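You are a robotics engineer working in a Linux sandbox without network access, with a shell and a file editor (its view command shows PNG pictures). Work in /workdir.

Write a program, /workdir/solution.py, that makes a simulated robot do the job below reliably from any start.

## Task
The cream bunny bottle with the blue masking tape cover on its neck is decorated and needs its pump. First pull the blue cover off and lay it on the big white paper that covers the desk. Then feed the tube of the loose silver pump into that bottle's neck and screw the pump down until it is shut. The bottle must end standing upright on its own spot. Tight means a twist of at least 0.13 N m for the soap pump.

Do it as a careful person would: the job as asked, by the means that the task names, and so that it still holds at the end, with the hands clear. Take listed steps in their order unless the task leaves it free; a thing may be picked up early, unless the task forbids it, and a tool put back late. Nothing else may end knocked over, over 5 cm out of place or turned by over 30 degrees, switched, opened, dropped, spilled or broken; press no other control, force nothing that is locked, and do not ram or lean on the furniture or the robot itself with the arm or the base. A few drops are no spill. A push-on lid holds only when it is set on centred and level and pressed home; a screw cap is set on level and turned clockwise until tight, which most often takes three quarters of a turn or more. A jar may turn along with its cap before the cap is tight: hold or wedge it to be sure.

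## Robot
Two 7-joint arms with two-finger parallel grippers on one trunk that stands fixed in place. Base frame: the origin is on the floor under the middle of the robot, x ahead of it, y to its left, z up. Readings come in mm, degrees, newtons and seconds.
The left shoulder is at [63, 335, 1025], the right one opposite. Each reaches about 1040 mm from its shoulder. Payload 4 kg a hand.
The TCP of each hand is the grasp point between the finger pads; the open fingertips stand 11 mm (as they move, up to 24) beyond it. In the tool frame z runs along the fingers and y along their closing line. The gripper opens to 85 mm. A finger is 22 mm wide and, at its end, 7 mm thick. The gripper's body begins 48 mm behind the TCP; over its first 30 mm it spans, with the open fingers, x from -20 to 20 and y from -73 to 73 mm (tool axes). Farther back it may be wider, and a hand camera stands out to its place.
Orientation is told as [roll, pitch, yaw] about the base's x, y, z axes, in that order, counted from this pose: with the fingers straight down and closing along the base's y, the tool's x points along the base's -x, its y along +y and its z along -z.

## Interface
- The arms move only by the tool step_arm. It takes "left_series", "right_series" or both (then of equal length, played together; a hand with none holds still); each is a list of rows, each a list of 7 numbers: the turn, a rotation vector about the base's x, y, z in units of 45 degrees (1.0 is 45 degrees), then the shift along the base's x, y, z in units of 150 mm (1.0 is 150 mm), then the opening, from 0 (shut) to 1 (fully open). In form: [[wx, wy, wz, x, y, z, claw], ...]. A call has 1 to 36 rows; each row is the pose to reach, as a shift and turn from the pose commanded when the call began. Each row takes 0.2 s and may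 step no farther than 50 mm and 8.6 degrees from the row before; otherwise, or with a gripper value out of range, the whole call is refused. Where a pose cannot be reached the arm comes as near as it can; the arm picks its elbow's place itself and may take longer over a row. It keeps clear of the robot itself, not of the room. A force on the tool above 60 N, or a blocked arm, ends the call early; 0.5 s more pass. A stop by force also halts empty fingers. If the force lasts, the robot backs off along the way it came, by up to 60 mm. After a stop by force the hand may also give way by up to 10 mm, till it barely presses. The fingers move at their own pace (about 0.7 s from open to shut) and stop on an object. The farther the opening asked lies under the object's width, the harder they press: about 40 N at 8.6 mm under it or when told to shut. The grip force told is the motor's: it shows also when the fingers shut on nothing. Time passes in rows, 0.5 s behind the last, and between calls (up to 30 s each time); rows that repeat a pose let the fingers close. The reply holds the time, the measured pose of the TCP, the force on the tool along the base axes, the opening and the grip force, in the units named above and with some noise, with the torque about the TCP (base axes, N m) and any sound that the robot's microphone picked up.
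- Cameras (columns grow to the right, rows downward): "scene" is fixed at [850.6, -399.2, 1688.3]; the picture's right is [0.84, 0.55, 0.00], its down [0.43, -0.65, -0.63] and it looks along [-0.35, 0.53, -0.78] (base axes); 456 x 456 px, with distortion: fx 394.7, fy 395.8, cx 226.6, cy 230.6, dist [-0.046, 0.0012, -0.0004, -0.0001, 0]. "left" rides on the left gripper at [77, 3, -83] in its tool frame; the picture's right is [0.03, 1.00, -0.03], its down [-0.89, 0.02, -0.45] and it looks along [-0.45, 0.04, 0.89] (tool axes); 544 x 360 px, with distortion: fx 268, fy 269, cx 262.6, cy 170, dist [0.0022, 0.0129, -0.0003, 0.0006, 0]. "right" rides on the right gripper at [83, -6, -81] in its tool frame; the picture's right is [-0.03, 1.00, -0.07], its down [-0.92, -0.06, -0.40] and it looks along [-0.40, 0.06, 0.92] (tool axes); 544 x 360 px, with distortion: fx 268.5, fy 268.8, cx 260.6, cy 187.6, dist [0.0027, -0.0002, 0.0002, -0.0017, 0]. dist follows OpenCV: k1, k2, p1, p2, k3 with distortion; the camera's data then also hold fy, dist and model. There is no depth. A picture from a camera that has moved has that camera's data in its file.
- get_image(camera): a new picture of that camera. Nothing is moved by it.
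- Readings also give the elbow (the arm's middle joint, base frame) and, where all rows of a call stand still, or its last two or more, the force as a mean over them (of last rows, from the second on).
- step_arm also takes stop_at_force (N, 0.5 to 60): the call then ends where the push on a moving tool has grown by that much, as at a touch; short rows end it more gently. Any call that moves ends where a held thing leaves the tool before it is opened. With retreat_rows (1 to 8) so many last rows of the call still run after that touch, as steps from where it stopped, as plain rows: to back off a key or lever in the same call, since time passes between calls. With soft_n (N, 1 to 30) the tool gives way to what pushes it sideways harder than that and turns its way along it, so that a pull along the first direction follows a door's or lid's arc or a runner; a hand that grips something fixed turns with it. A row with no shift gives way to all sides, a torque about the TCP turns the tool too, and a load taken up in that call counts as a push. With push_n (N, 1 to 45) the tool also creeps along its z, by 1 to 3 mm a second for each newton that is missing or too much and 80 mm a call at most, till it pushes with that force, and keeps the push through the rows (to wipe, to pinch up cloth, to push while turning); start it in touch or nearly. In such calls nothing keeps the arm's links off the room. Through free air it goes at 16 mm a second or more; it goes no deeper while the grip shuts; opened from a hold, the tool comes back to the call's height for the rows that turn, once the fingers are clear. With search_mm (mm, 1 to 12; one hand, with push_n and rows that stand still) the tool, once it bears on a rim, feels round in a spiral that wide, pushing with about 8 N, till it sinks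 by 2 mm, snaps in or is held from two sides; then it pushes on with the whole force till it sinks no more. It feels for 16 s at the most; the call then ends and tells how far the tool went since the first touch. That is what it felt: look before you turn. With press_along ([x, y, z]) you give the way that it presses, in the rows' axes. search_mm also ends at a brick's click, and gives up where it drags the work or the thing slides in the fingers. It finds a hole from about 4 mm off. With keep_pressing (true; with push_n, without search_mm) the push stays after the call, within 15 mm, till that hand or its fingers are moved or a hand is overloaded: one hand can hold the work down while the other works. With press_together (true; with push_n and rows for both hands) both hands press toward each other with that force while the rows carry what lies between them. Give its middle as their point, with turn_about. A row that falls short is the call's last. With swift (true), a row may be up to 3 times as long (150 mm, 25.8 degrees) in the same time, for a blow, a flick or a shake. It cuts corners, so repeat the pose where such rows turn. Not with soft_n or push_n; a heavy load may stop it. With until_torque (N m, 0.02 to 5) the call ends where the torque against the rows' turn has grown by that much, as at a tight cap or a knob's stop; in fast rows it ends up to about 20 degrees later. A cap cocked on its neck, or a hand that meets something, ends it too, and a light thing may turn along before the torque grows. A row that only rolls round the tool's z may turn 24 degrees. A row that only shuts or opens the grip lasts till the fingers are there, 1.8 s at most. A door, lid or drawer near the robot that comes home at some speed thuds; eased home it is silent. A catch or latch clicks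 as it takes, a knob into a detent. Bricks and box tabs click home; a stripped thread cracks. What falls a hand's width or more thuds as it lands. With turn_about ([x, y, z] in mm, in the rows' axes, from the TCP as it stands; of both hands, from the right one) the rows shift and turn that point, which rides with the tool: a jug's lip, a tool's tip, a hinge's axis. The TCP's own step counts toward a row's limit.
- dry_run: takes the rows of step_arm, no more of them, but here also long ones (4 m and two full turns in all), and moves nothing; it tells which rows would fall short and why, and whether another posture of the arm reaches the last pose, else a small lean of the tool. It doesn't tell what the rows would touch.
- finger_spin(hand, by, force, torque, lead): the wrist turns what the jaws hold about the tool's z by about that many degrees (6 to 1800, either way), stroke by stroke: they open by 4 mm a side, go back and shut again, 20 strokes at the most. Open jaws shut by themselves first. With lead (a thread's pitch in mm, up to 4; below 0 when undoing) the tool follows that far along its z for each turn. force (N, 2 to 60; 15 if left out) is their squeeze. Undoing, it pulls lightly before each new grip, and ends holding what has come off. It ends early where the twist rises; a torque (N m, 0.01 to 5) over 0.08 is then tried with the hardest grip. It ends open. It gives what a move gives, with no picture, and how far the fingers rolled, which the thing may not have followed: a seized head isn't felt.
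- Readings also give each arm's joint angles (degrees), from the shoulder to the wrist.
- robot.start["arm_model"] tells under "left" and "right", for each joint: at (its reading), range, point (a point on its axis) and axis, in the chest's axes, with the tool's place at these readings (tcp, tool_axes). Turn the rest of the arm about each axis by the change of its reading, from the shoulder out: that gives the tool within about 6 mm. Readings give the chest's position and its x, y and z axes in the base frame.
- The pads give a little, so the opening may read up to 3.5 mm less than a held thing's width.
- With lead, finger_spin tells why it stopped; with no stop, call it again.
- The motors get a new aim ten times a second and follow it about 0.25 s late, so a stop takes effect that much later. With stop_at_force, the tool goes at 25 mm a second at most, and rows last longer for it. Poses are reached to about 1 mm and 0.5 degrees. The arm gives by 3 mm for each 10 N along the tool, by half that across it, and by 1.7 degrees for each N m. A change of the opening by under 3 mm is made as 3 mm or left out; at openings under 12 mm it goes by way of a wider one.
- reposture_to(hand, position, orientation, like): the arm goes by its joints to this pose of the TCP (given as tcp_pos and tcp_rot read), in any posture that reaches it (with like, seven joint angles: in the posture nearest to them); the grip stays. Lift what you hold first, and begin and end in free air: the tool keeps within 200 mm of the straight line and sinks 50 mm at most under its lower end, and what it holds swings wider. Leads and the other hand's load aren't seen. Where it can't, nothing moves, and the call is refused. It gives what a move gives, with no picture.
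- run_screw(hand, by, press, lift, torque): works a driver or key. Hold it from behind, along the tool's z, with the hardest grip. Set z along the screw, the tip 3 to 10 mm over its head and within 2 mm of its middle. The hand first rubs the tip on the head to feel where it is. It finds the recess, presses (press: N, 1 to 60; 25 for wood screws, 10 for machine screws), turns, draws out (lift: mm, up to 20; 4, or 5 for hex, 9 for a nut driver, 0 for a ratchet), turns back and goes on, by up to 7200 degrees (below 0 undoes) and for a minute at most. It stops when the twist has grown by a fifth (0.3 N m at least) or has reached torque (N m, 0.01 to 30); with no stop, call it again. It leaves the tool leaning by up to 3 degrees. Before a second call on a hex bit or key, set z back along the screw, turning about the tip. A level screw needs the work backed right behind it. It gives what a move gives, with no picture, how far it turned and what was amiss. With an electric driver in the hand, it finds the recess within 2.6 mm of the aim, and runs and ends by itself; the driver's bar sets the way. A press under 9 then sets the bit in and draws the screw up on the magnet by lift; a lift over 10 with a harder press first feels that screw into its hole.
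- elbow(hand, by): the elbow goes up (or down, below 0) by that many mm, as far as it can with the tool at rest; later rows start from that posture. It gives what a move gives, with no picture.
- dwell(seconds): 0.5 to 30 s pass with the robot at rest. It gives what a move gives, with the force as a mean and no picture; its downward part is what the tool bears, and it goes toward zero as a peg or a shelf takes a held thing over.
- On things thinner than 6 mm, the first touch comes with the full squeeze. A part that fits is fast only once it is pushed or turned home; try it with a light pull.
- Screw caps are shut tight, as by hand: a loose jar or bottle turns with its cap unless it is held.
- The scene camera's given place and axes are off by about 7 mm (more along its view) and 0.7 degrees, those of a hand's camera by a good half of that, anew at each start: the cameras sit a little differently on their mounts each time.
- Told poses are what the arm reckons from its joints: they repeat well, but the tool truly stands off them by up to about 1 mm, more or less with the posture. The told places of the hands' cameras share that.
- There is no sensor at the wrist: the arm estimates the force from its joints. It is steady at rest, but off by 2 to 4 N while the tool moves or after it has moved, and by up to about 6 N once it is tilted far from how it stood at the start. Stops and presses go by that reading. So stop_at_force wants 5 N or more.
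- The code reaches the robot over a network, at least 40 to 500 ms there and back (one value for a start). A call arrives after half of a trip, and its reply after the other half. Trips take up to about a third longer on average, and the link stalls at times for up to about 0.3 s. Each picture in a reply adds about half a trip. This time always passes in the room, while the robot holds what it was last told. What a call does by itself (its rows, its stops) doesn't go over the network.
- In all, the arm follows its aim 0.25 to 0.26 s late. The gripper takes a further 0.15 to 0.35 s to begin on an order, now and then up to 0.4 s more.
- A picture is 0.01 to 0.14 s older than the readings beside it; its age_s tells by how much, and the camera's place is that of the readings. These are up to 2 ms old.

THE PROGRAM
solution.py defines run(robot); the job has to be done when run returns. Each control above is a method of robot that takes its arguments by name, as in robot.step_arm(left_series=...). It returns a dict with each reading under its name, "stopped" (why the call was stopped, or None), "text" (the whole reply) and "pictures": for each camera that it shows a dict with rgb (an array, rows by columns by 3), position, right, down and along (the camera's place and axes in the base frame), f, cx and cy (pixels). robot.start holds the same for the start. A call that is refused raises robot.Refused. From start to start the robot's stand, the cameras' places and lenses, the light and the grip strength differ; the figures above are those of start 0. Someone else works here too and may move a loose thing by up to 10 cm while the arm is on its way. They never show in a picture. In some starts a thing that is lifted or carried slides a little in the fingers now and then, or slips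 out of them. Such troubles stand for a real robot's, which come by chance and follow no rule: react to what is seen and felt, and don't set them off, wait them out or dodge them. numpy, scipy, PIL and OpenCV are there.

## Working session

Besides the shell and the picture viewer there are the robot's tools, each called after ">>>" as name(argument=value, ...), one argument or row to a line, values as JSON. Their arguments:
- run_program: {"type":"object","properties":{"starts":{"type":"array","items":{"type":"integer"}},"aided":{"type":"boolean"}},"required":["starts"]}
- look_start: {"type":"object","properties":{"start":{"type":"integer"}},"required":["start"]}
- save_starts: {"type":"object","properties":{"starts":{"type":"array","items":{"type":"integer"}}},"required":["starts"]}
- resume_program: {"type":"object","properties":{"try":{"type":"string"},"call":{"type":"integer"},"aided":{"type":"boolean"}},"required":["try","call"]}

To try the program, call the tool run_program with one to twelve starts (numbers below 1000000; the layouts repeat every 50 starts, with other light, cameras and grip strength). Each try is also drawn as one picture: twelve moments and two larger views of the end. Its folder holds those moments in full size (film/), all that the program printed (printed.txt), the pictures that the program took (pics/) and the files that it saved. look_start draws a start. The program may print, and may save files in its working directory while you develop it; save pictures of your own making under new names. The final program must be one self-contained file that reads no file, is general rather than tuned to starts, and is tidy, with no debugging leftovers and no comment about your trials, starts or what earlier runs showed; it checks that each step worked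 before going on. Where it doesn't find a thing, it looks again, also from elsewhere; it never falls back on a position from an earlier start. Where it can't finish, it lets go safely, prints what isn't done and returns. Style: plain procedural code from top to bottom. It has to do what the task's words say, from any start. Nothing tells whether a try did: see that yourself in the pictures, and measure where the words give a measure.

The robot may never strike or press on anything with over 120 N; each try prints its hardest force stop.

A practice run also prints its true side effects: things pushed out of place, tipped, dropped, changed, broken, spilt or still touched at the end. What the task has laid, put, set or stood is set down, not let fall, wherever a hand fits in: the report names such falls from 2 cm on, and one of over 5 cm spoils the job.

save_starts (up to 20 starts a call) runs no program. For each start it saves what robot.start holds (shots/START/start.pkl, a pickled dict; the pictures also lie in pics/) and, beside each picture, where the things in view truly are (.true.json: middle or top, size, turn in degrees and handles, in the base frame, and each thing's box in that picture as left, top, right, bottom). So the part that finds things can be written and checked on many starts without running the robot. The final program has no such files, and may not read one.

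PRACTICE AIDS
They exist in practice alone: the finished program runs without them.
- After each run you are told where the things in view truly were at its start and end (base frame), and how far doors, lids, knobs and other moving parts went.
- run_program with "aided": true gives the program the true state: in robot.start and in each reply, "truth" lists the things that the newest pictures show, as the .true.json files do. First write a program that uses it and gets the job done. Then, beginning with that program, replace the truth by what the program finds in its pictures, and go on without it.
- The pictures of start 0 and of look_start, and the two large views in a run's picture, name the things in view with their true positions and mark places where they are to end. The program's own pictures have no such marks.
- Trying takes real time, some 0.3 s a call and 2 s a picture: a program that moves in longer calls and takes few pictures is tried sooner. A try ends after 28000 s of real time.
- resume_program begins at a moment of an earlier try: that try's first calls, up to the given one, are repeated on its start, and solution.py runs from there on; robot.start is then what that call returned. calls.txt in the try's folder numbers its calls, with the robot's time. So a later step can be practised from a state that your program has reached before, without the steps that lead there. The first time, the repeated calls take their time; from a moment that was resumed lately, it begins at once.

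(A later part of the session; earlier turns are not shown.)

>>> run_program(
  starts=[127,128,129,130,131,132,133,134,135,136,137,138],
)

```text
start 127: the program ran to its end; ended at 463 s after 217 calls; force stops 0; side effects: none; picture: runs/037_start127/film.png
truly, at the start (base frame, mm): soap dispenser bottle middle [805.0, 12.0, 886.0], turned -96.0 degrees; dark wax jar lid middle [526.0, -295.0, 899.0], turned -118.0 degrees; wood stain jar lid middle [605.0, 31.0, 938.0], turned -25.0 degrees; dark wax jar middle [526.0, -295.0, 855.0], turned -118.0 degrees; wood stain jar middle [605.0, 31.0, 874.0], turned -25.0 degrees; soap pump plunger middle [611.0, -174.0, 822.0], slid to -0.0 (shut 0.0, open 13.0); soap pump middle [708.0, -185.0, 822.0], turned -96.0 degrees; masking tape cover middle [805.0, 12.0, 959.0], turned -96.0 degrees
truly, at the end (base frame, mm): soap dispenser bottle middle [804.0, 11.0, 886.0], turned -97.0 degrees; wood stain jar lid middle [605.0, 31.0, 938.0], turned -25.0 degrees; dark wax jar lid middle [526.0, -295.0, 899.0], turned -118.0 degrees; soap pump plunger middle [813.0, 8.0, 998.0], slid to -0.0 (shut 0.0, open 13.0); wood stain jar middle [605.0, 31.0, 874.0], turned -25.0 degrees; soap pump middle [804.0, 11.0, 901.0], turned 70.0 degrees; dark wax jar middle [526.0, -295.0, 855.0], turned -118.0 degrees
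truly, parts that move: soap pump plunger slides from 0 (shut) to 13 (open) mm: -0 at the start, -0 to 0.1 on the way, -0 at the end
The pump is shut after 361 degrees, with 1.17 N m.
Done.

start 128: the program ran to its end; ended at 485 s after 224 calls; force stops 0; side effects: none; picture: runs/037_start128/film.png
truly, at the start (base frame, mm): soap dispenser bottle middle [759.0, 146.0, 893.0], turned -88.0 degrees; glitter jar lid middle [606.0, 154.0, 937.0], turned -136.0 degrees; glitter jar middle [606.0, 154.0, 877.0], turned -136.0 degrees; masking tape cover middle [759.0, 146.0, 968.0], turned -88.0 degrees; soap pump plunger middle [589.0, -70.0, 828.0], slid to -0.0 (shut 0.0, open 13.0); soap pump middle [689.0, -68.0, 828.0], turned -88.0 degrees
truly, at the end (base frame, mm): soap dispenser bottle middle [757.0, 143.0, 893.0], turned -88.0 degrees; glitter jar lid middle [606.0, 154.0, 937.0], turned -136.0 degrees; soap pump plunger middle [767.0, 142.0, 1007.0], slid to -0.0 (shut 0.0, open 13.0); soap pump middle [757.0, 143.0, 908.0], turned 84.0 degrees; glitter jar middle [606.0, 154.0, 877.0], turned -136.0 degrees
truly, parts that move: soap pump plunger slides from 0 (shut) to 13 (open) mm: -0 at the start, -0 to -0 on the way, -0 at the end
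The pump is shut after 361 degrees, with 2.09 N m.
Done.

start 129: the program ran to its end; ended at 460 s after 218 calls; force stops 0; side effects: none; picture: runs/037_start129/film.png
truly, at the start (base frame, mm): soap dispenser bottle middle [774.0, 94.0, 875.0], turned -92.0 degrees; soap pump plunger middle [594.0, -104.0, 811.0], slid to -0.0 (shut 0.0, open 13.0); soap pump middle [691.0, -108.0, 811.0], turned -92.0 degrees; masking tape cover middle [774.0, 94.0, 948.0], turned -92.0 degrees
truly, at the end (base frame, mm): soap dispenser bottle middle [774.0, 94.0, 875.0], turned -93.0 degrees; soap pump plunger middle [784.0, 92.0, 987.0], slid to -0.0 (shut 0.0, open 13.0); soap pump middle [774.0, 94.0, 890.0], turned 78.0 degrees
truly, parts that move: soap pump plunger slides from 0 (shut) to 13 (open) mm: -0 at the start, -0 to -0 on the way, -0 at the end; ink pad lid turns from 0 (shut) to 180 (open) degrees: 180 at the start, 180 to 180 on the way, 180 at the end
The pump is shut after 362 degrees, with 1.56 N m.
Done.

start 130: the program ran to its end; ended at 507 s after 214 calls; force stops 0; side effects: none; picture: runs/037_start130/film.png
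truly, at the start (base frame, mm): soap dispenser bottle middle [789.0, 69.0, 888.0], turned -91.0 degrees; soap pump plunger middle [610.0, -133.0, 824.0], slid to -0.0 (shut 0.0, open 13.0)
truly, at the end (base frame, mm): soap dispenser bottle middle [788.0, 68.0, 888.0], turned -93.0 degrees; soap pump plunger middle [797.0, 65.0, 1000.0], slid to -0.0 (shut 0.0, open 13.0); soap pump middle [788.0, 68.0, 903.0], turned 70.0 degrees
truly, parts that move: soap pump plunger slides from 0 (shut) to 13 (open) mm: -0 at the start, -0 to -0 on the way, -0 at the end; ink pad lid turns from 0 (shut) to 180 (open) degrees: 180 at the start, 180 to 180 on the way, 180 at the end
The pump is shut after 361 degrees, with 0.85 N m.
Done.

start 131: the program ran to its end; ended at 471 s after 239 calls; force stops 0; side effects: none; picture: runs/037_start131/film.png
truly, at the start (base frame, mm): soap dispenser bottle middle [762.0, 87.0, 879.0], turned -89.0 degrees; glitter jar lid middle [604.0, 39.0, 922.0], turned -60.0 degrees; glitter jar middle [604.0, 39.0, 863.0], turned -60.0 degrees; masking tape cover middle [762.0, 87.0, 951.0], turned -89.0 degrees; soap pump plunger middle [595.0, -123.0, 815.0], slid to -0.0 (shut 0.0, open 13.0)
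truly, at the end (base frame, mm): soap dispenser bottle middle [762.0, 85.0, 879.0], turned -90.0 degrees; glitter jar lid middle [604.0, 39.0, 922.0], turned -60.0 degrees; soap pump plunger middle [771.0, 85.0, 990.0], slid to -0.0 (shut 0.0, open 13.0); soap pump middle [762.0, 85.0, 894.0], turned 89.0 degrees; glitter jar middle [604.0, 39.0, 863.0], turned -60.0 degrees
truly, parts that move: soap pump plunger slides from 0 (shut) to 13 (open) mm: -0 at the start, -0 to -0 on the way, -0 at the end
The pump is shut after 361 degrees, with 1.88 N m.
Done.

start 132: the program ran to its end; ended at 480 s after 228 calls; force stops 0; side effects: none; picture: runs/037_start132/film.png
truly, at the start (base frame, mm): soap dispenser bottle middle [846.0, 19.0, 895.0], turned -95.0 degrees; glitter jar lid middle [597.0, -10.0, 939.0], turned 129.0 degrees; glitter jar middle [597.0, -10.0, 879.0], turned 129.0 degrees
truly, at the end (base frame, mm): soap dispenser bottle middle [846.0, 20.0, 895.0], turned -96.0 degrees; glitter jar lid middle [597.0, -10.0, 939.0], turned 129.0 degrees; kitchen roll middle [714.0, -339.0, 938.0], turned -159.0 degrees; soap pump plunger middle [854.0, 15.0, 1009.0], slid to -0.0 (shut 0.0, open 13.0); soap pump middle [846.0, 20.0, 910.0], turned 61.0 degrees; glitter jar middle [597.0, -10.0, 879.0], turned 129.0 degrees
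truly, parts that move: soap pump plunger slides from 0 (shut) to 13 (open) mm: -0 at the start, -0 to -0 on the way, -0 at the end; ink pad lid turns from 0 (shut) to 180 (open) degrees: 180 at the start, 180 to 180 on the way, 180 at the end
The pump is shut after 361 degrees, with 1.39 N m.
Done.

start 133: the program ran to its end; ended at 536 s after 267 calls; force stops 0; side effects: none; picture: runs/037_start133/film.png
truly, at the start (base frame, mm): soap dispenser bottle middle [831.0, 46.0, 776.0], turned -90.0 degrees; kitchen roll middle [560.0, -278.0, 813.0], turned -120.0 degrees; frog money bank middle [638.0, 55.0, 760.0], turned -83.0 degrees; soap pump plunger middle [679.0, -132.0, 720.0], slid to -0.0 (shut 0.0, open 11.0); masking tape cover middle [831.0, 46.0, 840.0], turned -90.0 degrees; soap pump middle [764.0, -132.0, 720.0], turned -89.0 degrees; flat paintbrush middle [775.0, 248.0, 710.0], turned 9.0 degrees
truly, at the end (base frame, mm): soap dispenser bottle middle [833.0, 48.0, 776.0], turned -90.0 degrees; kitchen roll middle [560.0, -278.0, 813.0], turned -120.0 degrees; soap pump plunger middle [839.0, 42.0, 874.0], slid to -0.0 (shut 0.0, open 11.0); frog money bank middle [638.0, 55.0, 760.0], turned -83.0 degrees; soap pump middle [833.0, 48.0, 789.0], turned 44.0 degrees
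truly, parts that move: soap pump plunger slides from 0 (shut) to 11 (open) mm: -0 at the start, -0 to -0 on the way, -0 at the end
The pump is shut after 361 degrees, with 1.08 N m.
Done.

start 134: the program ran to its end; ended at 477 s after 225 calls; force stops 0; side effects: none; picture: runs/037_start134/film.png
truly, at the start (base frame, mm): soap dispenser bottle middle [774.0, 124.0, 769.0], turned -87.0 degrees; wood stain jar lid middle [570.0, 114.0, 801.0], turned 52.0 degrees; flat paintbrush middle [653.0, 284.0, 702.0], turned -14.0 degrees; wood stain jar middle [570.0, 114.0, 751.0], turned 52.0 degrees; soap pump plunger middle [631.0, -63.0, 713.0], slid to -0.0 (shut 0.0, open 11.0); soap pump middle [717.0, -58.0, 713.0], turned -86.0 degrees; masking tape cover middle [774.0, 124.0, 833.0], turned -87.0 degrees; scalloped paper plate middle [710.0, 598.0, 745.0], turned -62.0 degrees
truly, at the end (base frame, mm): soap dispenser bottle middle [774.0, 124.0, 769.0], turned -89.0 degrees; wood stain jar lid middle [570.0, 114.0, 801.0], turned 52.0 degrees; soap pump plunger middle [783.0, 123.0, 867.0], slid to -0.0 (shut 0.0, open 11.0); wood stain jar middle [570.0, 114.0, 751.0], turned 52.0 degrees; soap pump middle [774.0, 124.0, 782.0], turned 79.0 degrees; flat paintbrush middle [653.0, 284.0, 702.0], turned -14.0 degrees
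truly, parts that move: soap pump plunger slides from 0 (shut) to 11 (open) mm: -0 at the start, -0 to -0 on the way, -0 at the end; butterfly box lid turns from 0 (shut) to 100 (open) degrees: -0 at the start, -0 to -0 on the way, -0 at the end
The pump is shut after 361 degrees, with 0.62 N m.
Done.

start 135: the program ran to its end; ended at 482 s after 259 calls; force stops 0; side effects: none; picture: runs/037_start135/film.png
truly, at the start (base frame, mm): soap dispenser bottle middle [774.0, 133.0, 896.0], turned -86.0 degrees; wood stain jar lid middle [576.0, 101.0, 943.0], turned 68.0 degrees; soap pump plunger middle [615.0, -87.0, 831.0], slid to -0.0 (shut 0.0, open 13.0); soap pump middle [713.0, -81.0, 832.0], turned -86.0 degrees; wood stain jar middle [576.0, 101.0, 881.0], turned 68.0 degrees; masking tape cover middle [774.0, 133.0, 969.0], turned -86.0 degrees
truly, at the end (base frame, mm): soap dispenser bottle middle [774.0, 133.0, 896.0], turned -87.0 degrees; wood stain jar lid middle [576.0, 101.0, 943.0], turned 68.0 degrees; soap pump plunger middle [784.0, 131.0, 1008.0], slid to -0.0 (shut 0.0, open 13.0); soap pump middle [774.0, 133.0, 911.0], turned 81.0 degrees; wood stain jar middle [576.0, 101.0, 881.0], turned 68.0 degrees
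truly, parts that move: soap pump plunger slides from 0 (shut) to 13 (open) mm: -0 at the start, -0 to -0 on the way, -0 at the end
The pump is shut after 362 degrees, with 1.38 N m.
Done.

start 136: the program ran to its end; ended at 469 s after 225 calls; force stops 0; side effects: none; picture: runs/037_start136/film.png
truly, at the start (base frame, mm): soap dispenser bottle middle [831.0, 118.0, 805.0], turned -84.0 degrees; funnel middle [657.0, -277.0, 789.0], turned -136.0 degrees; soap pump plunger middle [693.0, -84.0, 747.0], slid to -0.0 (shut 0.0, open 12.0); soap pump middle [781.0, -75.0, 747.0], turned -84.0 degrees; masking tape cover middle [831.0, 118.0, 872.0], turned -84.0 degrees; flat paintbrush middle [784.0, 316.0, 737.0], turned -2.0 degrees
truly, at the end (base frame, mm): soap dispenser bottle middle [827.0, 123.0, 805.0], turned -86.0 degrees; soap pump plunger middle [836.0, 121.0, 907.0], slid to -0.0 (shut 0.0, open 12.0); soap pump middle [827.0, 123.0, 819.0], turned 79.0 degrees; funnel middle [657.0, -277.0, 789.0], turned -136.0 degrees
truly, parts that move: soap pump plunger slides from 0 (shut) to 12 (open) mm: -0 at the start, -0 to -0 on the way, -0 at the end; ink pad lid turns from 0 (shut) to 180 (open) degrees: 180 at the start, 180 to 180 on the way, 180 at the end
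The pump is shut after 360 degrees, with 2.12 N m.
Done.

start 137: the program ran to its end; ended at 428 s after 208 calls; force stops 0; side effects: none; picture: runs/037_start137/film.png
truly, at the start (base frame, mm): soap dispenser bottle middle [790.0, 51.0, 876.0], turned -93.0 degrees; soap pump plunger middle [608.0, -143.0, 813.0], slid to -0.0 (shut 0.0, open 13.0); masking tape cover middle [790.0, 51.0, 948.0], turned -93.0 degrees
truly, at the end (base frame, mm): soap dispenser bottle middle [788.0, 50.0, 876.0], turned -94.0 degrees; soap pump plunger middle [797.0, 47.0, 987.0], slid to -0.0 (shut 0.0, open 13.0); soap pump middle [788.0, 50.0, 891.0], turned 76.0 degrees
truly, parts that move: soap pump plunger slides from 0 (shut) to 13 (open) mm: -0 at the start, -0 to -0 on the way, -0 at the end; ink pad lid turns from 0 (shut) to 180 (open) degrees: 180 at the start, 180 to 180 on the way, 180 at the end
The pump is shut after 360 degrees, with 1.42 N m.
Done.

start 138: the program ran to its end; ended at 490 s after 250 calls; force stops 0; side effects: none; picture: runs/037_start138/film.png
truly, at the start (base frame, mm): soap dispenser bottle middle [803.0, 12.0, 892.0], turned -96.0 degrees; soap pump plunger middle [608.0, -174.0, 828.0], slid to -0.0 (shut 0.0, open 13.0); soap pump middle [705.0, -185.0, 828.0], turned -96.0 degrees; masking tape cover middle [803.0, 12.0, 965.0], turned -96.0 degrees
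truly, at the end (base frame, mm): soap dispenser bottle middle [803.0, 12.0, 892.0], turned -97.0 degrees; soap pump plunger middle [812.0, 10.0, 1003.0], slid to -0.0 (shut 0.0, open 13.0); soap pump middle [803.0, 12.0, 907.0], turned 79.0 degrees
truly, parts that move: soap pump plunger slides from 0 (shut) to 13 (open) mm: -0 at the start, -0 to -0 on the way, -0 at the end; butterfly box lid turns from 0 (shut) to 100 (open) degrees: -0 at the start, -0 to -0 on the way, -0 at the end; ink pad lid turns from 0 (shut) to 180 (open) degrees: 180 at the start, 180 to 180 on the way, 180 at the end
Trying again, as the cover did not come off in the fingers
The pump is shut after 361 degrees, with 1.03 N m.
Done.
```

```bash
cd /workdir; cat > dev/k14.py <<'E'
import sys,glob,cv2,numpy as np
ims=[]
for d in sum([sorted(glob.glob('/workdir/runs/%s_*'%r)) for r in sys.argv[1:]],[]):
    im=cv2.imread(sorted(glob.glob(d+'/pics/*right.png'))[-1])[0:230,130:430].copy()
    cv2.putText(im,d.split('start')[1],(3,222),0,0.6,(0,0,255),2); ims.append(im)
cv2.imwrite('/workdir/dev/t.png',np.vstack([np.hstack(ims[i:i+6]) for i in range(0,len(ims),6)]))
E
python3 dev/k14.py 034 037
```

```text
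(no output)
```

View /workdir/dev/t.png

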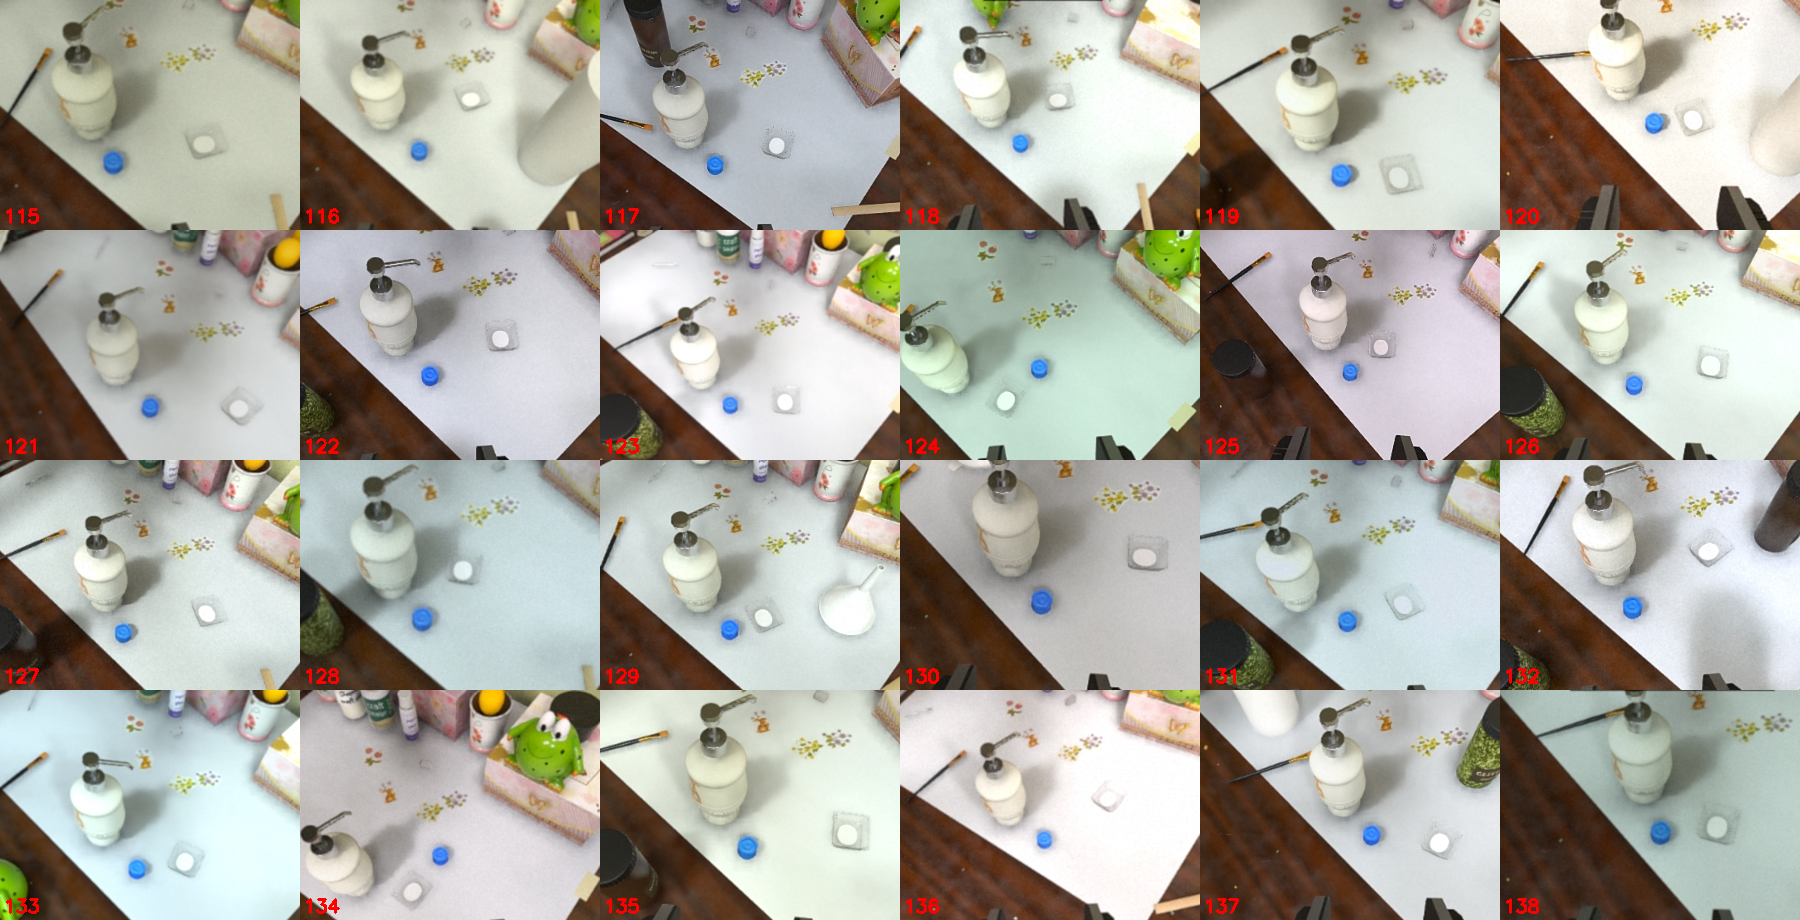

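View /workdir/runs/037_start138/film.png

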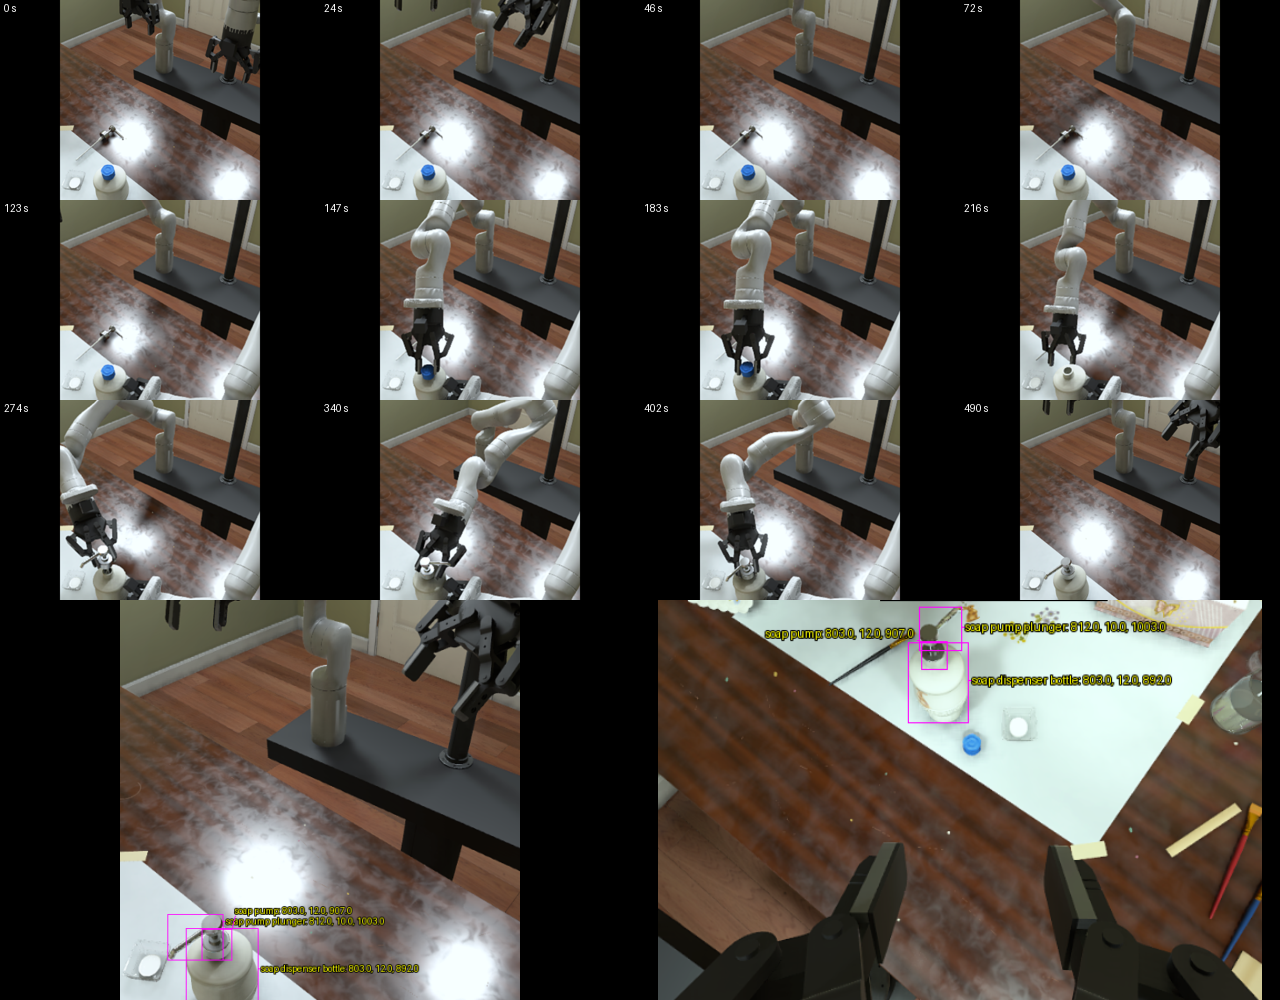

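```bash
cd /workdir && grep -n -A22 "^def screw_stroke" dev/p8_pump.py; for r in 035_start83 035_start66 035_start115 035_start90; do echo $r; grep -n -i -B3 -A5 "twist L\|torque" runs/$r/log.txt | tail -14 | cut -c1-170; done
```

```text
287:def screw_stroke(job):
288-    """Turn the gripped collar by one swing of the hand; gives the torque if it came to a stop, else 0."""
289-    if job["pump"][0][2] > job["mouth"][2] + 2 or job["turned"] > 600:
290-        seat_collar(job)
291-    swing, slack = bearing(pose(job, "right")[1][:, 2]) - job["stroke"][1], twist(job, "left")
292-    parts, torque = int(np.ceil(swing / 19)), 0
293-    for _ in range(parts):
294-        if turn_collar(job, swing / parts, until_torque=0.5) or slack - twist(job, "left") > TIGHT:
295-            turn_collar(job, 4)
296-            if slack - twist(job, "left") > TIGHT / 2:
297-                loaded = twist_between_hands(job)
298-                grip(job, "right", job["collar width"] + 14)
299-                torque = loaded - twist_between_hands(job)
300-                break
301-    expected = job["turned"]
302-    stand_back(job)
303-    if job["turned"] < expected - 10:
304-        job["squeeze"] += 4
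305-    return torque
306-
307-
308-def push_spout_past(job):
309-    """Push the spout past the hand's side with the shut fingertips; gives the torque if it stood fast, else 0."""
035_start83
035_start66
275-    r 485.1 [ -9.58  -9.97 142.62] az 37.4 pt 20.1 F [0.4, 0.4, 1.0] M 0.55 gap 30.0 24.4 41.7 q [  56   84   68   67 -155   43   95] 
276-turned 352.12 0.12 0.55 [-1.7, -2.4, -1.6] 41.7
277-    r 487.9 [-11.28  -7.87 142.62] az 27.2 pt 20.3 F [0.1, -0.4, -0.2] M 0.58 gap 30.0 24.4 41.9 q [  61   84   67   67 -156   28   91] 
278:      ! stopped in row 9 (right hand): the torque grew by the amount asked; the commanded pose is now the measured one
279-turned 362.32 0.37 0.59 [-3.5, -3.1, -3.4] 41.9
280-    r 489.4 [-12.28  -6.57 142.72] az 25.2 pt 20.6 F [-1.6, -3.0, -1.0] M 1.75 gap 30.0 24.4 42.1 q [  62   84   66   67 -155   25   90] 
281-turned 364.33 -1.18 1.78 [0.8, 1.1, -2.8] 42.1
282-twists [1.28 1.2  0.66 0.1 ]
283-    r 497.4 [-11.88  -6.87 142.82] az 23.3 pt 20.4 F [-0.2, 0.0, -0.4] M 0.36 gap 44.9 44.4 0.0 q [  62   84   66   66 -155   22   90] 
035_start115
243-    r 369.8 [ -6.8   -9.48 164.91] az 49.7 pt 20.0 F [-3.1, -2.0, 1.3] M 0.25 gap 35.6 29.3 29.6 q [  30   60   47   74 -124   65  110] 
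244-turned 345.76 -0.08 0.23 [2.3, -1.5, 0.2] 29.6
245-    r 373.0 [-10.3   -6.08 164.81] az 34.2 pt 20.1 F [0.4, -1.6, 1.5] M 0.29 gap 35.6 29.3 29.5 q [  40   57   48   85 -135   49  113] 
246:      ! stopped in row 13 (right hand): the torque grew by the amount asked; the commanded pose is now the measured one
247-turned 361.27 0.05 0.31 [-0.5, -2.1, 1.4] 29.5
248-    r 374.2 [-12.8   -5.38 164.81] az 32.3 pt 20.4 F [-2.7, -2.9, 1.2] M 1.16 gap 35.6 29.3 29.2 q [  42   56   49   86 -137   47  113] 
249-turned 363.22 -0.96 1.18 [3.6, -0.5, 0.0] 29.2
250-twists [1.03 1.07 0.71 0.37]
251-    r 380.7 [-11.    -5.78 164.91] az 30.5 pt 20.3 F [0.6, -2.7, 0.3] M 0.35 gap 49.2 49.3 0.1 q [  43   56   49   86 -138   45  113] 
035_start90
229-    r 387.7 [ -9.82  -7.01 157.7 ] az 30.6 pt 20.2 F [-2.1, -1.7, 2.0] M -0.13 gap 33.6 27.9 53.0 q [ 41  51  23  90  18 -32 -31] 
230-turned 185.36 -0.5 -0.13 [0.3, -2.9, -0.6] 53.0
231-    r 390.6 [-10.72  -5.31 157.6 ] az 19.9 pt 20.2 F [-2.1, -2.6, 1.0] M 0.11 gap 33.6 27.9 53.3 q [ 54  54  34  89  -2 -24 -28] 
232-turned 196.05 -0.49 0.13 [0.8, -3.1, -0.7] 53.3
--
335-    r 539.9 [ -8.02  -9.51 155.2 ] az 43.3 pt 20.1 F [-2.6, -3.5, 0.8] M -0.07 gap 48.3 47.9 0.0 q [ 46  59  46  87  42 -53 -61] 
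336-    r 542.0 [ -8.22  -9.41 155.7 ] az 43.2 pt 20.0 F [-2.5, -3.1, 0.9] M -0.08 gap 33.9 27.9 52.2 q [ 46  59  46  87  41 -53 -61] 
337-    r 543.5 [-10.42  -8.21 155.6 ] az 42.2 pt 20.2 F [-2.1, -2.5, 0.1] M 0.11 gap 33.9 27.9 52.6 q [ 47  59  46  88  40 -52 -61] 
338:      ! stopped in row 3 (right hand): the torque grew by the amount asked; the commanded pose is now the measured one
339-turned 361.66 -0.8 0.12 [2.9, -2.7, -1.8] 52.6
340-    r 544.9 [-13.32  -6.81 155.9 ] az 40.4 pt 20.5 F [-5.0, -2.7, 0.1] M 1.55 gap 33.6 27.9 52.4 q [ 48  58  46  89  39 -50 -61] 
341-turned 363.39 -2.42 1.55 [8.0, -2.1, 0.2] 52.4
342-twists [0.72 0.   0.08 0.37]
343-    r 552.1 [-10.82  -7.71 155.3 ] az 38.3 pt 20.0 F [-1.9, -4.0, 0.0] M 0.25 gap 48.3 47.9 0.1 q [ 50  58  47  90  36 -48 -60] 
```

>>> run_program(
  starts=[139,140,141,142,143,144,145,146,147,148,149,150],
)

```text
start 139: the program ran to its end; ended at 498 s after 230 calls; force stops 0; side effects: none; picture: runs/038_start139/film.png
truly, at the start (base frame, mm): soap dispenser bottle middle [750.0, 145.0, 791.0], turned -88.0 degrees; kitchen roll middle [584.0, 222.0, 828.0], turned 63.0 degrees; soap pump plunger middle [600.0, -41.0, 734.0], slid to -0.0 (shut 0.0, open 11.0); soap pump middle [686.0, -39.0, 734.0], turned -88.0 degrees; wooden stir stick middle [770.0, -236.0, 721.0], turned -59.0 degrees; masking tape cover middle [750.0, 145.0, 856.0], turned -88.0 degrees; small paintbrush middle [738.0, -404.0, 723.0], turned -2.0 degrees; flat paintbrush middle [717.0, 310.0, 724.0], turned -16.0 degrees
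truly, at the end (base frame, mm): soap dispenser bottle middle [749.0, 145.0, 791.0], turned -90.0 degrees; kitchen roll middle [584.0, 222.0, 828.0], turned 63.0 degrees; soap pump plunger middle [757.0, 146.0, 890.0], slid to -0.0 (shut 0.0, open 11.0); soap pump middle [749.0, 145.0, 804.0], turned 93.0 degrees
truly, parts that move: soap pump plunger slides from 0 (shut) to 11 (open) mm: -0 at the start, -0 to -0 on the way, -0 at the end
The pump is shut after 361 degrees, with 1.32 N m.
Done.

start 140: the program ran to its end; ended at 704 s after 329 calls; force stops 0; side effects: none; picture: runs/038_start140/film.png
truly, at the start (base frame, mm): soap dispenser bottle middle [786.0, 72.0, 871.0], turned -94.0 degrees; kitchen roll middle [545.0, -319.0, 912.0], turned -35.0 degrees; glitter jar lid middle [580.0, 68.0, 913.0], turned 66.0 degrees; soap pump plunger middle [604.0, -116.0, 809.0], slid to -0.0 (shut 0.0, open 12.0); glitter jar middle [580.0, 68.0, 855.0], turned 66.0 degrees; wood stain jar lid middle [699.0, 213.0, 917.0], turned 91.0 degrees; soap pump middle [699.0, -122.0, 809.0], turned -93.0 degrees; wood stain jar middle [700.0, 213.0, 858.0], turned 91.0 degrees; masking tape cover middle [786.0, 72.0, 942.0], turned -94.0 degrees
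truly, at the end (base frame, mm): soap dispenser bottle middle [787.0, 72.0, 871.0], turned -95.0 degrees; wood stain jar lid middle [696.0, 232.0, 917.0], turned 90.0 degrees; glitter jar lid middle [580.0, 68.0, 913.0], turned 66.0 degrees; kitchen roll middle [559.0, -324.0, 912.0], turned -53.0 degrees; soap pump plunger middle [797.0, 72.0, 980.0], slid to -0.0 (shut 0.0, open 12.0); wood stain jar middle [696.0, 232.0, 858.0], turned 90.0 degrees; glitter jar middle [580.0, 68.0, 855.0], turned 66.0 degrees; soap pump middle [787.0, 72.0, 886.0], turned 89.0 degrees
truly, parts that move: soap pump plunger slides from 0 (shut) to 12 (open) mm: -0 at the start, -0 to -0 on the way, -0 at the end; butterfly box lid turns from 0 (shut) to 100 (open) degrees: -0 at the start, -0 to -0 on the way, -0 at the end
The pump is shut after 365 degrees, with 0.96 N m.
Done.

start 141: the program ran to its end; ended at 561 s after 251 calls; force stops 0; side effects: none; picture: runs/038_start141/film.png
truly, at the start (base frame, mm): soap dispenser bottle middle [788.0, 83.0, 863.0], turned -91.0 degrees; kitchen roll middle [567.0, -295.0, 904.0], turned -28.0 degrees; dark wax jar lid middle [590.0, 89.0, 874.0], turned 106.0 degrees; dark wax jar middle [590.0, 89.0, 831.0], turned 106.0 degrees; soap pump plunger middle [616.0, -114.0, 800.0], slid to -0.0 (shut 0.0, open 12.0)
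truly, at the end (base frame, mm): soap dispenser bottle middle [788.0, 83.0, 863.0], turned -92.0 degrees; kitchen roll middle [567.0, -295.0, 904.0], turned -28.0 degrees; dark wax jar lid middle [590.0, 89.0, 874.0], turned 106.0 degrees; soap pump plunger middle [795.0, 77.0, 972.0], slid to -0.0 (shut 0.0, open 12.0); soap pump middle [788.0, 83.0, 877.0], turned 52.0 degrees; dark wax jar middle [590.0, 89.0, 831.0], turned 106.0 degrees
truly, parts that move: soap pump plunger slides from 0 (shut) to 12 (open) mm: -0 at the start, -0 to -0 on the way, -0 at the end
The pump is shut after 362 degrees, with 1.15 N m.
Done.

start 142: the program ran to its end; ended at 579 s after 285 calls; force stops 0; side effects: none; picture: runs/038_start142/film.png
truly, at the start (base frame, mm): soap dispenser bottle middle [755.0, 76.0, 866.0], turned -89.0 degrees; wood stain jar lid middle [604.0, 33.0, 908.0], turned 173.0 degrees; soap pump plunger middle [588.0, -128.0, 803.0], slid to -0.0 (shut 0.0, open 12.0); wood stain jar middle [604.0, 33.0, 850.0], turned 173.0 degrees; soap pump middle [684.0, -126.0, 803.0], turned -88.0 degrees; masking tape cover middle [755.0, 76.0, 937.0], turned -89.0 degrees
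truly, at the end (base frame, mm): soap dispenser bottle middle [754.0, 75.0, 866.0], turned -90.0 degrees; wood stain jar lid middle [604.0, 33.0, 908.0], turned 173.0 degrees; soap pump plunger middle [764.0, 75.0, 975.0], slid to -0.0 (shut 0.0, open 12.0); soap pump middle [754.0, 75.0, 880.0], turned 95.0 degrees; wood stain jar middle [604.0, 33.0, 850.0], turned 173.0 degrees
truly, parts that move: soap pump plunger slides from 0 (shut) to 12 (open) mm: -0 at the start, -0 to -0 on the way, -0 at the end
Trying again, as the cover did not come off in the fingers
The pump is shut after 362 degrees, with 0.69 N m.
Done.

start 143: the program ran to its end; ended at 442 s after 210 calls; force stops 0; side effects: none; picture: runs/038_start143/film.png
truly, at the start (base frame, mm): soap dispenser bottle middle [834.0, 11.0, 819.0], turned -95.0 degrees; soap pump plunger middle [658.0, -163.0, 760.0], slid to -0.0 (shut 0.0, open 12.0); funnel middle [708.0, 202.0, 803.0], turned 145.0 degrees; soap pump middle [747.0, -172.0, 760.0], turned -95.0 degrees; masking tape cover middle [834.0, 11.0, 886.0], turned -95.0 degrees; wooden gift tag middle [688.0, -558.0, 746.0], turned -35.0 degrees
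truly, at the end (base frame, mm): soap dispenser bottle middle [830.0, 11.0, 819.0], turned -96.0 degrees; soap pump plunger middle [839.0, 9.0, 921.0], slid to -0.0 (shut 0.0, open 12.0); soap pump middle [830.0, 11.0, 832.0], turned 74.0 degrees; funnel middle [708.0, 202.0, 803.0], turned 145.0 degrees
truly, parts that move: soap pump plunger slides from 0 (shut) to 12 (open) mm: -0 at the start, -0 to -0 on the way, -0 at the end; ink pad lid turns from 0 (shut) to 180 (open) degrees: 180 at the start, 180 to 180 on the way, 180 at the end
The pump is shut after 361 degrees, with 0.84 N m.
Done.

start 144: the program ran to its end; ended at 493 s after 208 calls; force stops 0; side effects: none; picture: runs/038_start144/film.png
truly, at the start (base frame, mm): soap dispenser bottle middle [845.0, 51.0, 773.0], turned -90.0 degrees; soap pump plunger middle [695.0, -126.0, 718.0], slid to -0.0 (shut 0.0, open 11.0); frog money bank middle [644.0, 95.0, 757.0], turned -104.0 degrees; soap pump middle [779.0, -124.0, 718.0], turned -89.0 degrees
truly, at the end (base frame, mm): soap dispenser bottle middle [844.0, 51.0, 773.0], turned -90.0 degrees; soap pump plunger middle [848.0, 59.0, 871.0], slid to -0.0 (shut 0.0, open 11.0); frog money bank middle [644.0, 95.0, 757.0], turned -104.0 degrees; soap pump middle [844.0, 51.0, 787.0], turned 155.0 degrees
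truly, parts that move: soap pump plunger slides from 0 (shut) to 11 (open) mm: -0 at the start, -0 to -0 on the way, -0 at the end; ink pad lid turns from 0 (shut) to 180 (open) degrees: 180 at the start, 180 to 180 on the way, 180 at the end
The pump is shut after 284 degrees, with 0.35 N m.
Done.

start 145: the program ran to its end; ended at 501 s after 216 calls; force stops 0; side effects: none; picture: runs/038_start145/film.png
truly, at the start (base frame, mm): soap dispenser bottle middle [773.0, 107.0, 878.0], turned -88.0 degrees; soap pump plunger middle [604.0, -105.0, 814.0], slid to -0.0 (shut 0.0, open 13.0); soap pump middle [702.0, -102.0, 814.0], turned -88.0 degrees; masking tape cover middle [773.0, 107.0, 952.0], turned -88.0 degrees; flat paintbrush middle [658.0, 326.0, 802.0], turned -41.0 degrees
truly, at the end (base frame, mm): soap dispenser bottle middle [772.0, 105.0, 879.0], turned -89.0 degrees; soap pump plunger middle [781.0, 103.0, 991.0], slid to -0.0 (shut 0.0, open 13.0); soap pump middle [772.0, 105.0, 893.0], turned 80.0 degrees
truly, parts that move: soap pump plunger slides from 0 (shut) to 13 (open) mm: -0 at the start, -0 to -0 on the way, -0 at the end; ink pad lid turns from 0 (shut) to 180 (open) degrees: 180 at the start, 180 to 180 on the way, 180 at the end
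The pump is shut after 356 degrees, with 0.45 N m.
Done.

start 146: the program ran to its end; ended at 581 s after 305 calls; force stops 0; side effects: dispenser/tape was dropped, not set down; picture: runs/038_start146/film.png
truly, at the start (base frame, mm): soap dispenser bottle middle [774.0, 101.0, 887.0], turned -86.0 degrees; wood stain jar lid middle [508.0, -272.0, 931.0], turned 18.0 degrees; wood stain jar middle [508.0, -272.0, 871.0], turned 18.0 degrees; soap pump plunger middle [615.0, -114.0, 823.0], slid to -0.0 (shut 0.0, open 13.0); soap pump middle [711.0, -108.0, 823.0], turned -86.0 degrees
truly, at the end (base frame, mm): soap dispenser bottle middle [772.0, 101.0, 887.0], turned -89.0 degrees; wood stain jar lid middle [508.0, -272.0, 931.0], turned 18.0 degrees; soap pump plunger middle [781.0, 98.0, 997.0], slid to -0.0 (shut 0.0, open 13.0); soap pump middle [772.0, 101.0, 901.0], turned 71.0 degrees; wood stain jar middle [508.0, -272.0, 871.0], turned 18.0 degrees
truly, parts that move: soap pump plunger slides from 0 (shut) to 13 (open) mm: -0 at the start, -0 to -0 on the way, -0 at the end; butterfly box lid turns from 0 (shut) to 100 (open) degrees: -0 at the start, -0 to -0 on the way, -0 at the end; ink pad lid turns from 0 (shut) to 180 (open) degrees: 180 at the start, 180 to 180 on the way, 180 at the end
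Trying again, as the cover did not come off in the fingers
Trying again, as the cover is not on the neck
The pump is shut after 362 degrees, with 0.93 N m.
Done.

start 147: the program ran to its end; ended at 450 s after 206 calls; force stops 0; side effects: none; picture: runs/038_start147/film.png
truly, at the start (base frame, mm): soap dispenser bottle middle [836.0, 132.0, 891.0], turned -84.0 degrees; funnel middle [607.0, -291.0, 872.0], turned -27.0 degrees; soap pump plunger middle [684.0, -92.0, 826.0], slid to -0.0 (shut 0.0, open 13.0); soap pump middle [782.0, -81.0, 826.0], turned -84.0 degrees
truly, at the end (base frame, mm): soap dispenser bottle middle [832.0, 131.0, 891.0], turned -85.0 degrees; soap pump plunger middle [842.0, 129.0, 1004.0], slid to -0.0 (shut 0.0, open 13.0); soap pump middle [832.0, 131.0, 906.0], turned 78.0 degrees
truly, parts that move: soap pump plunger slides from 0 (shut) to 13 (open) mm: -0 at the start, -0 to -0 on the way, -0 at the end; ink pad lid turns from 0 (shut) to 180 (open) degrees: 180 at the start, 180 to 180 on the way, 180 at the end
The pump is shut after 362 degrees, with 0.81 N m.
Done.

start 148: the program ran to its end; ended at 435 s after 215 calls; force stops 0; side effects: none; picture: runs/038_start148/film.png
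truly, at the start (base frame, mm): soap dispenser bottle middle [773.0, 64.0, 798.0], turned -92.0 degrees; glitter jar lid middle [652.0, -311.0, 837.0], turned -157.0 degrees; soap pump plunger middle [610.0, -113.0, 740.0], slid to -0.0 (shut 0.0, open 11.0); glitter jar middle [652.0, -311.0, 783.0], turned -157.0 degrees; masking tape cover middle [773.0, 64.0, 863.0], turned -92.0 degrees; soap pump middle [697.0, -117.0, 740.0], turned -92.0 degrees; flat paintbrush middle [694.0, 229.0, 730.0], turned -75.0 degrees; wooden stir stick middle [799.0, -272.0, 727.0], turned -10.0 degrees
truly, at the end (base frame, mm): soap dispenser bottle middle [772.0, 63.0, 798.0], turned -93.0 degrees; glitter jar lid middle [652.0, -311.0, 837.0], turned -157.0 degrees; soap pump plunger middle [781.0, 62.0, 898.0], slid to -0.0 (shut 0.0, open 11.0); soap pump middle [772.0, 63.0, 811.0], turned 80.0 degrees; glitter jar middle [652.0, -311.0, 783.0], turned -157.0 degrees
truly, parts that move: soap pump plunger slides from 0 (shut) to 11 (open) mm: -0 at the start, -0 to -0 on the way, -0 at the end; ink pad lid turns from 0 (shut) to 180 (open) degrees: 180 at the start, 180 to 180 on the way, 180 at the end
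The pump is shut after 362 degrees, with 1.32 N m.
Done.

start 149: the program ran to its end; ended at 594 s after 244 calls; force stops 0; side effects: none; picture: runs/038_start149/film.png
truly, at the start (base frame, mm): soap dispenser bottle middle [769.0, 45.0, 771.0], turned -93.0 degrees; soap pump plunger middle [606.0, -127.0, 715.0], slid to -0.0 (shut 0.0, open 11.0); soap pump middle [692.0, -132.0, 715.0], turned -92.0 degrees; frog money bank middle [612.0, 216.0, 752.0], turned 151.0 degrees; funnel middle [768.0, -324.0, 759.0], turned 27.0 degrees; masking tape cover middle [769.0, 45.0, 836.0], turned -93.0 degrees
truly, at the end (base frame, mm): soap dispenser bottle middle [770.0, 45.0, 771.0], turned -93.0 degrees; soap pump plunger middle [779.0, 43.0, 870.0], slid to -0.0 (shut 0.0, open 11.0); frog money bank middle [612.0, 216.0, 752.0], turned 151.0 degrees; soap pump middle [770.0, 45.0, 785.0], turned 81.0 degrees
truly, parts that move: soap pump plunger slides from 0 (shut) to 11 (open) mm: -0 at the start, -0 to -0 on the way, -0 at the end; butterfly box lid turns from 0 (shut) to 100 (open) degrees: -0 at the start, -0 to -0 on the way, -0 at the end; ink pad lid turns from 0 (shut) to 180 (open) degrees: 180 at the start, 180 to 180 on the way, 180 at the end
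The pump is shut after 362 degrees, with 0.78 N m.
Done.

start 150: the program ran to its end; ended at 460 s after 217 calls; force stops 0; side effects: none; picture: runs/038_start150/film.png
truly, at the start (base frame, mm): soap dispenser bottle middle [841.0, 101.0, 892.0], turned -87.0 degrees; glitter jar lid middle [617.0, 125.0, 936.0], turned -86.0 degrees; glitter jar middle [617.0, 125.0, 876.0], turned -86.0 degrees
truly, at the end (base frame, mm): soap dispenser bottle middle [837.0, 100.0, 892.0], turned -89.0 degrees; glitter jar lid middle [617.0, 125.0, 936.0], turned -86.0 degrees; soap pump plunger middle [846.0, 96.0, 1005.0], slid to -0.0 (shut 0.0, open 13.0); glitter jar middle [617.0, 125.0, 876.0], turned -86.0 degrees; soap pump middle [837.0, 100.0, 907.0], turned 69.0 degrees
truly, parts that move: soap pump plunger slides from 0 (shut) to 13 (open) mm: -0 at the start, -0 to -0 on the way, -0 at the end; ink pad lid turns from 0 (shut) to 180 (open) degrees: 180 at the start, 180 to 180 on the way, 180 at the end
The pump is shut after 363 degrees, with 1.62 N m.
Done.
```

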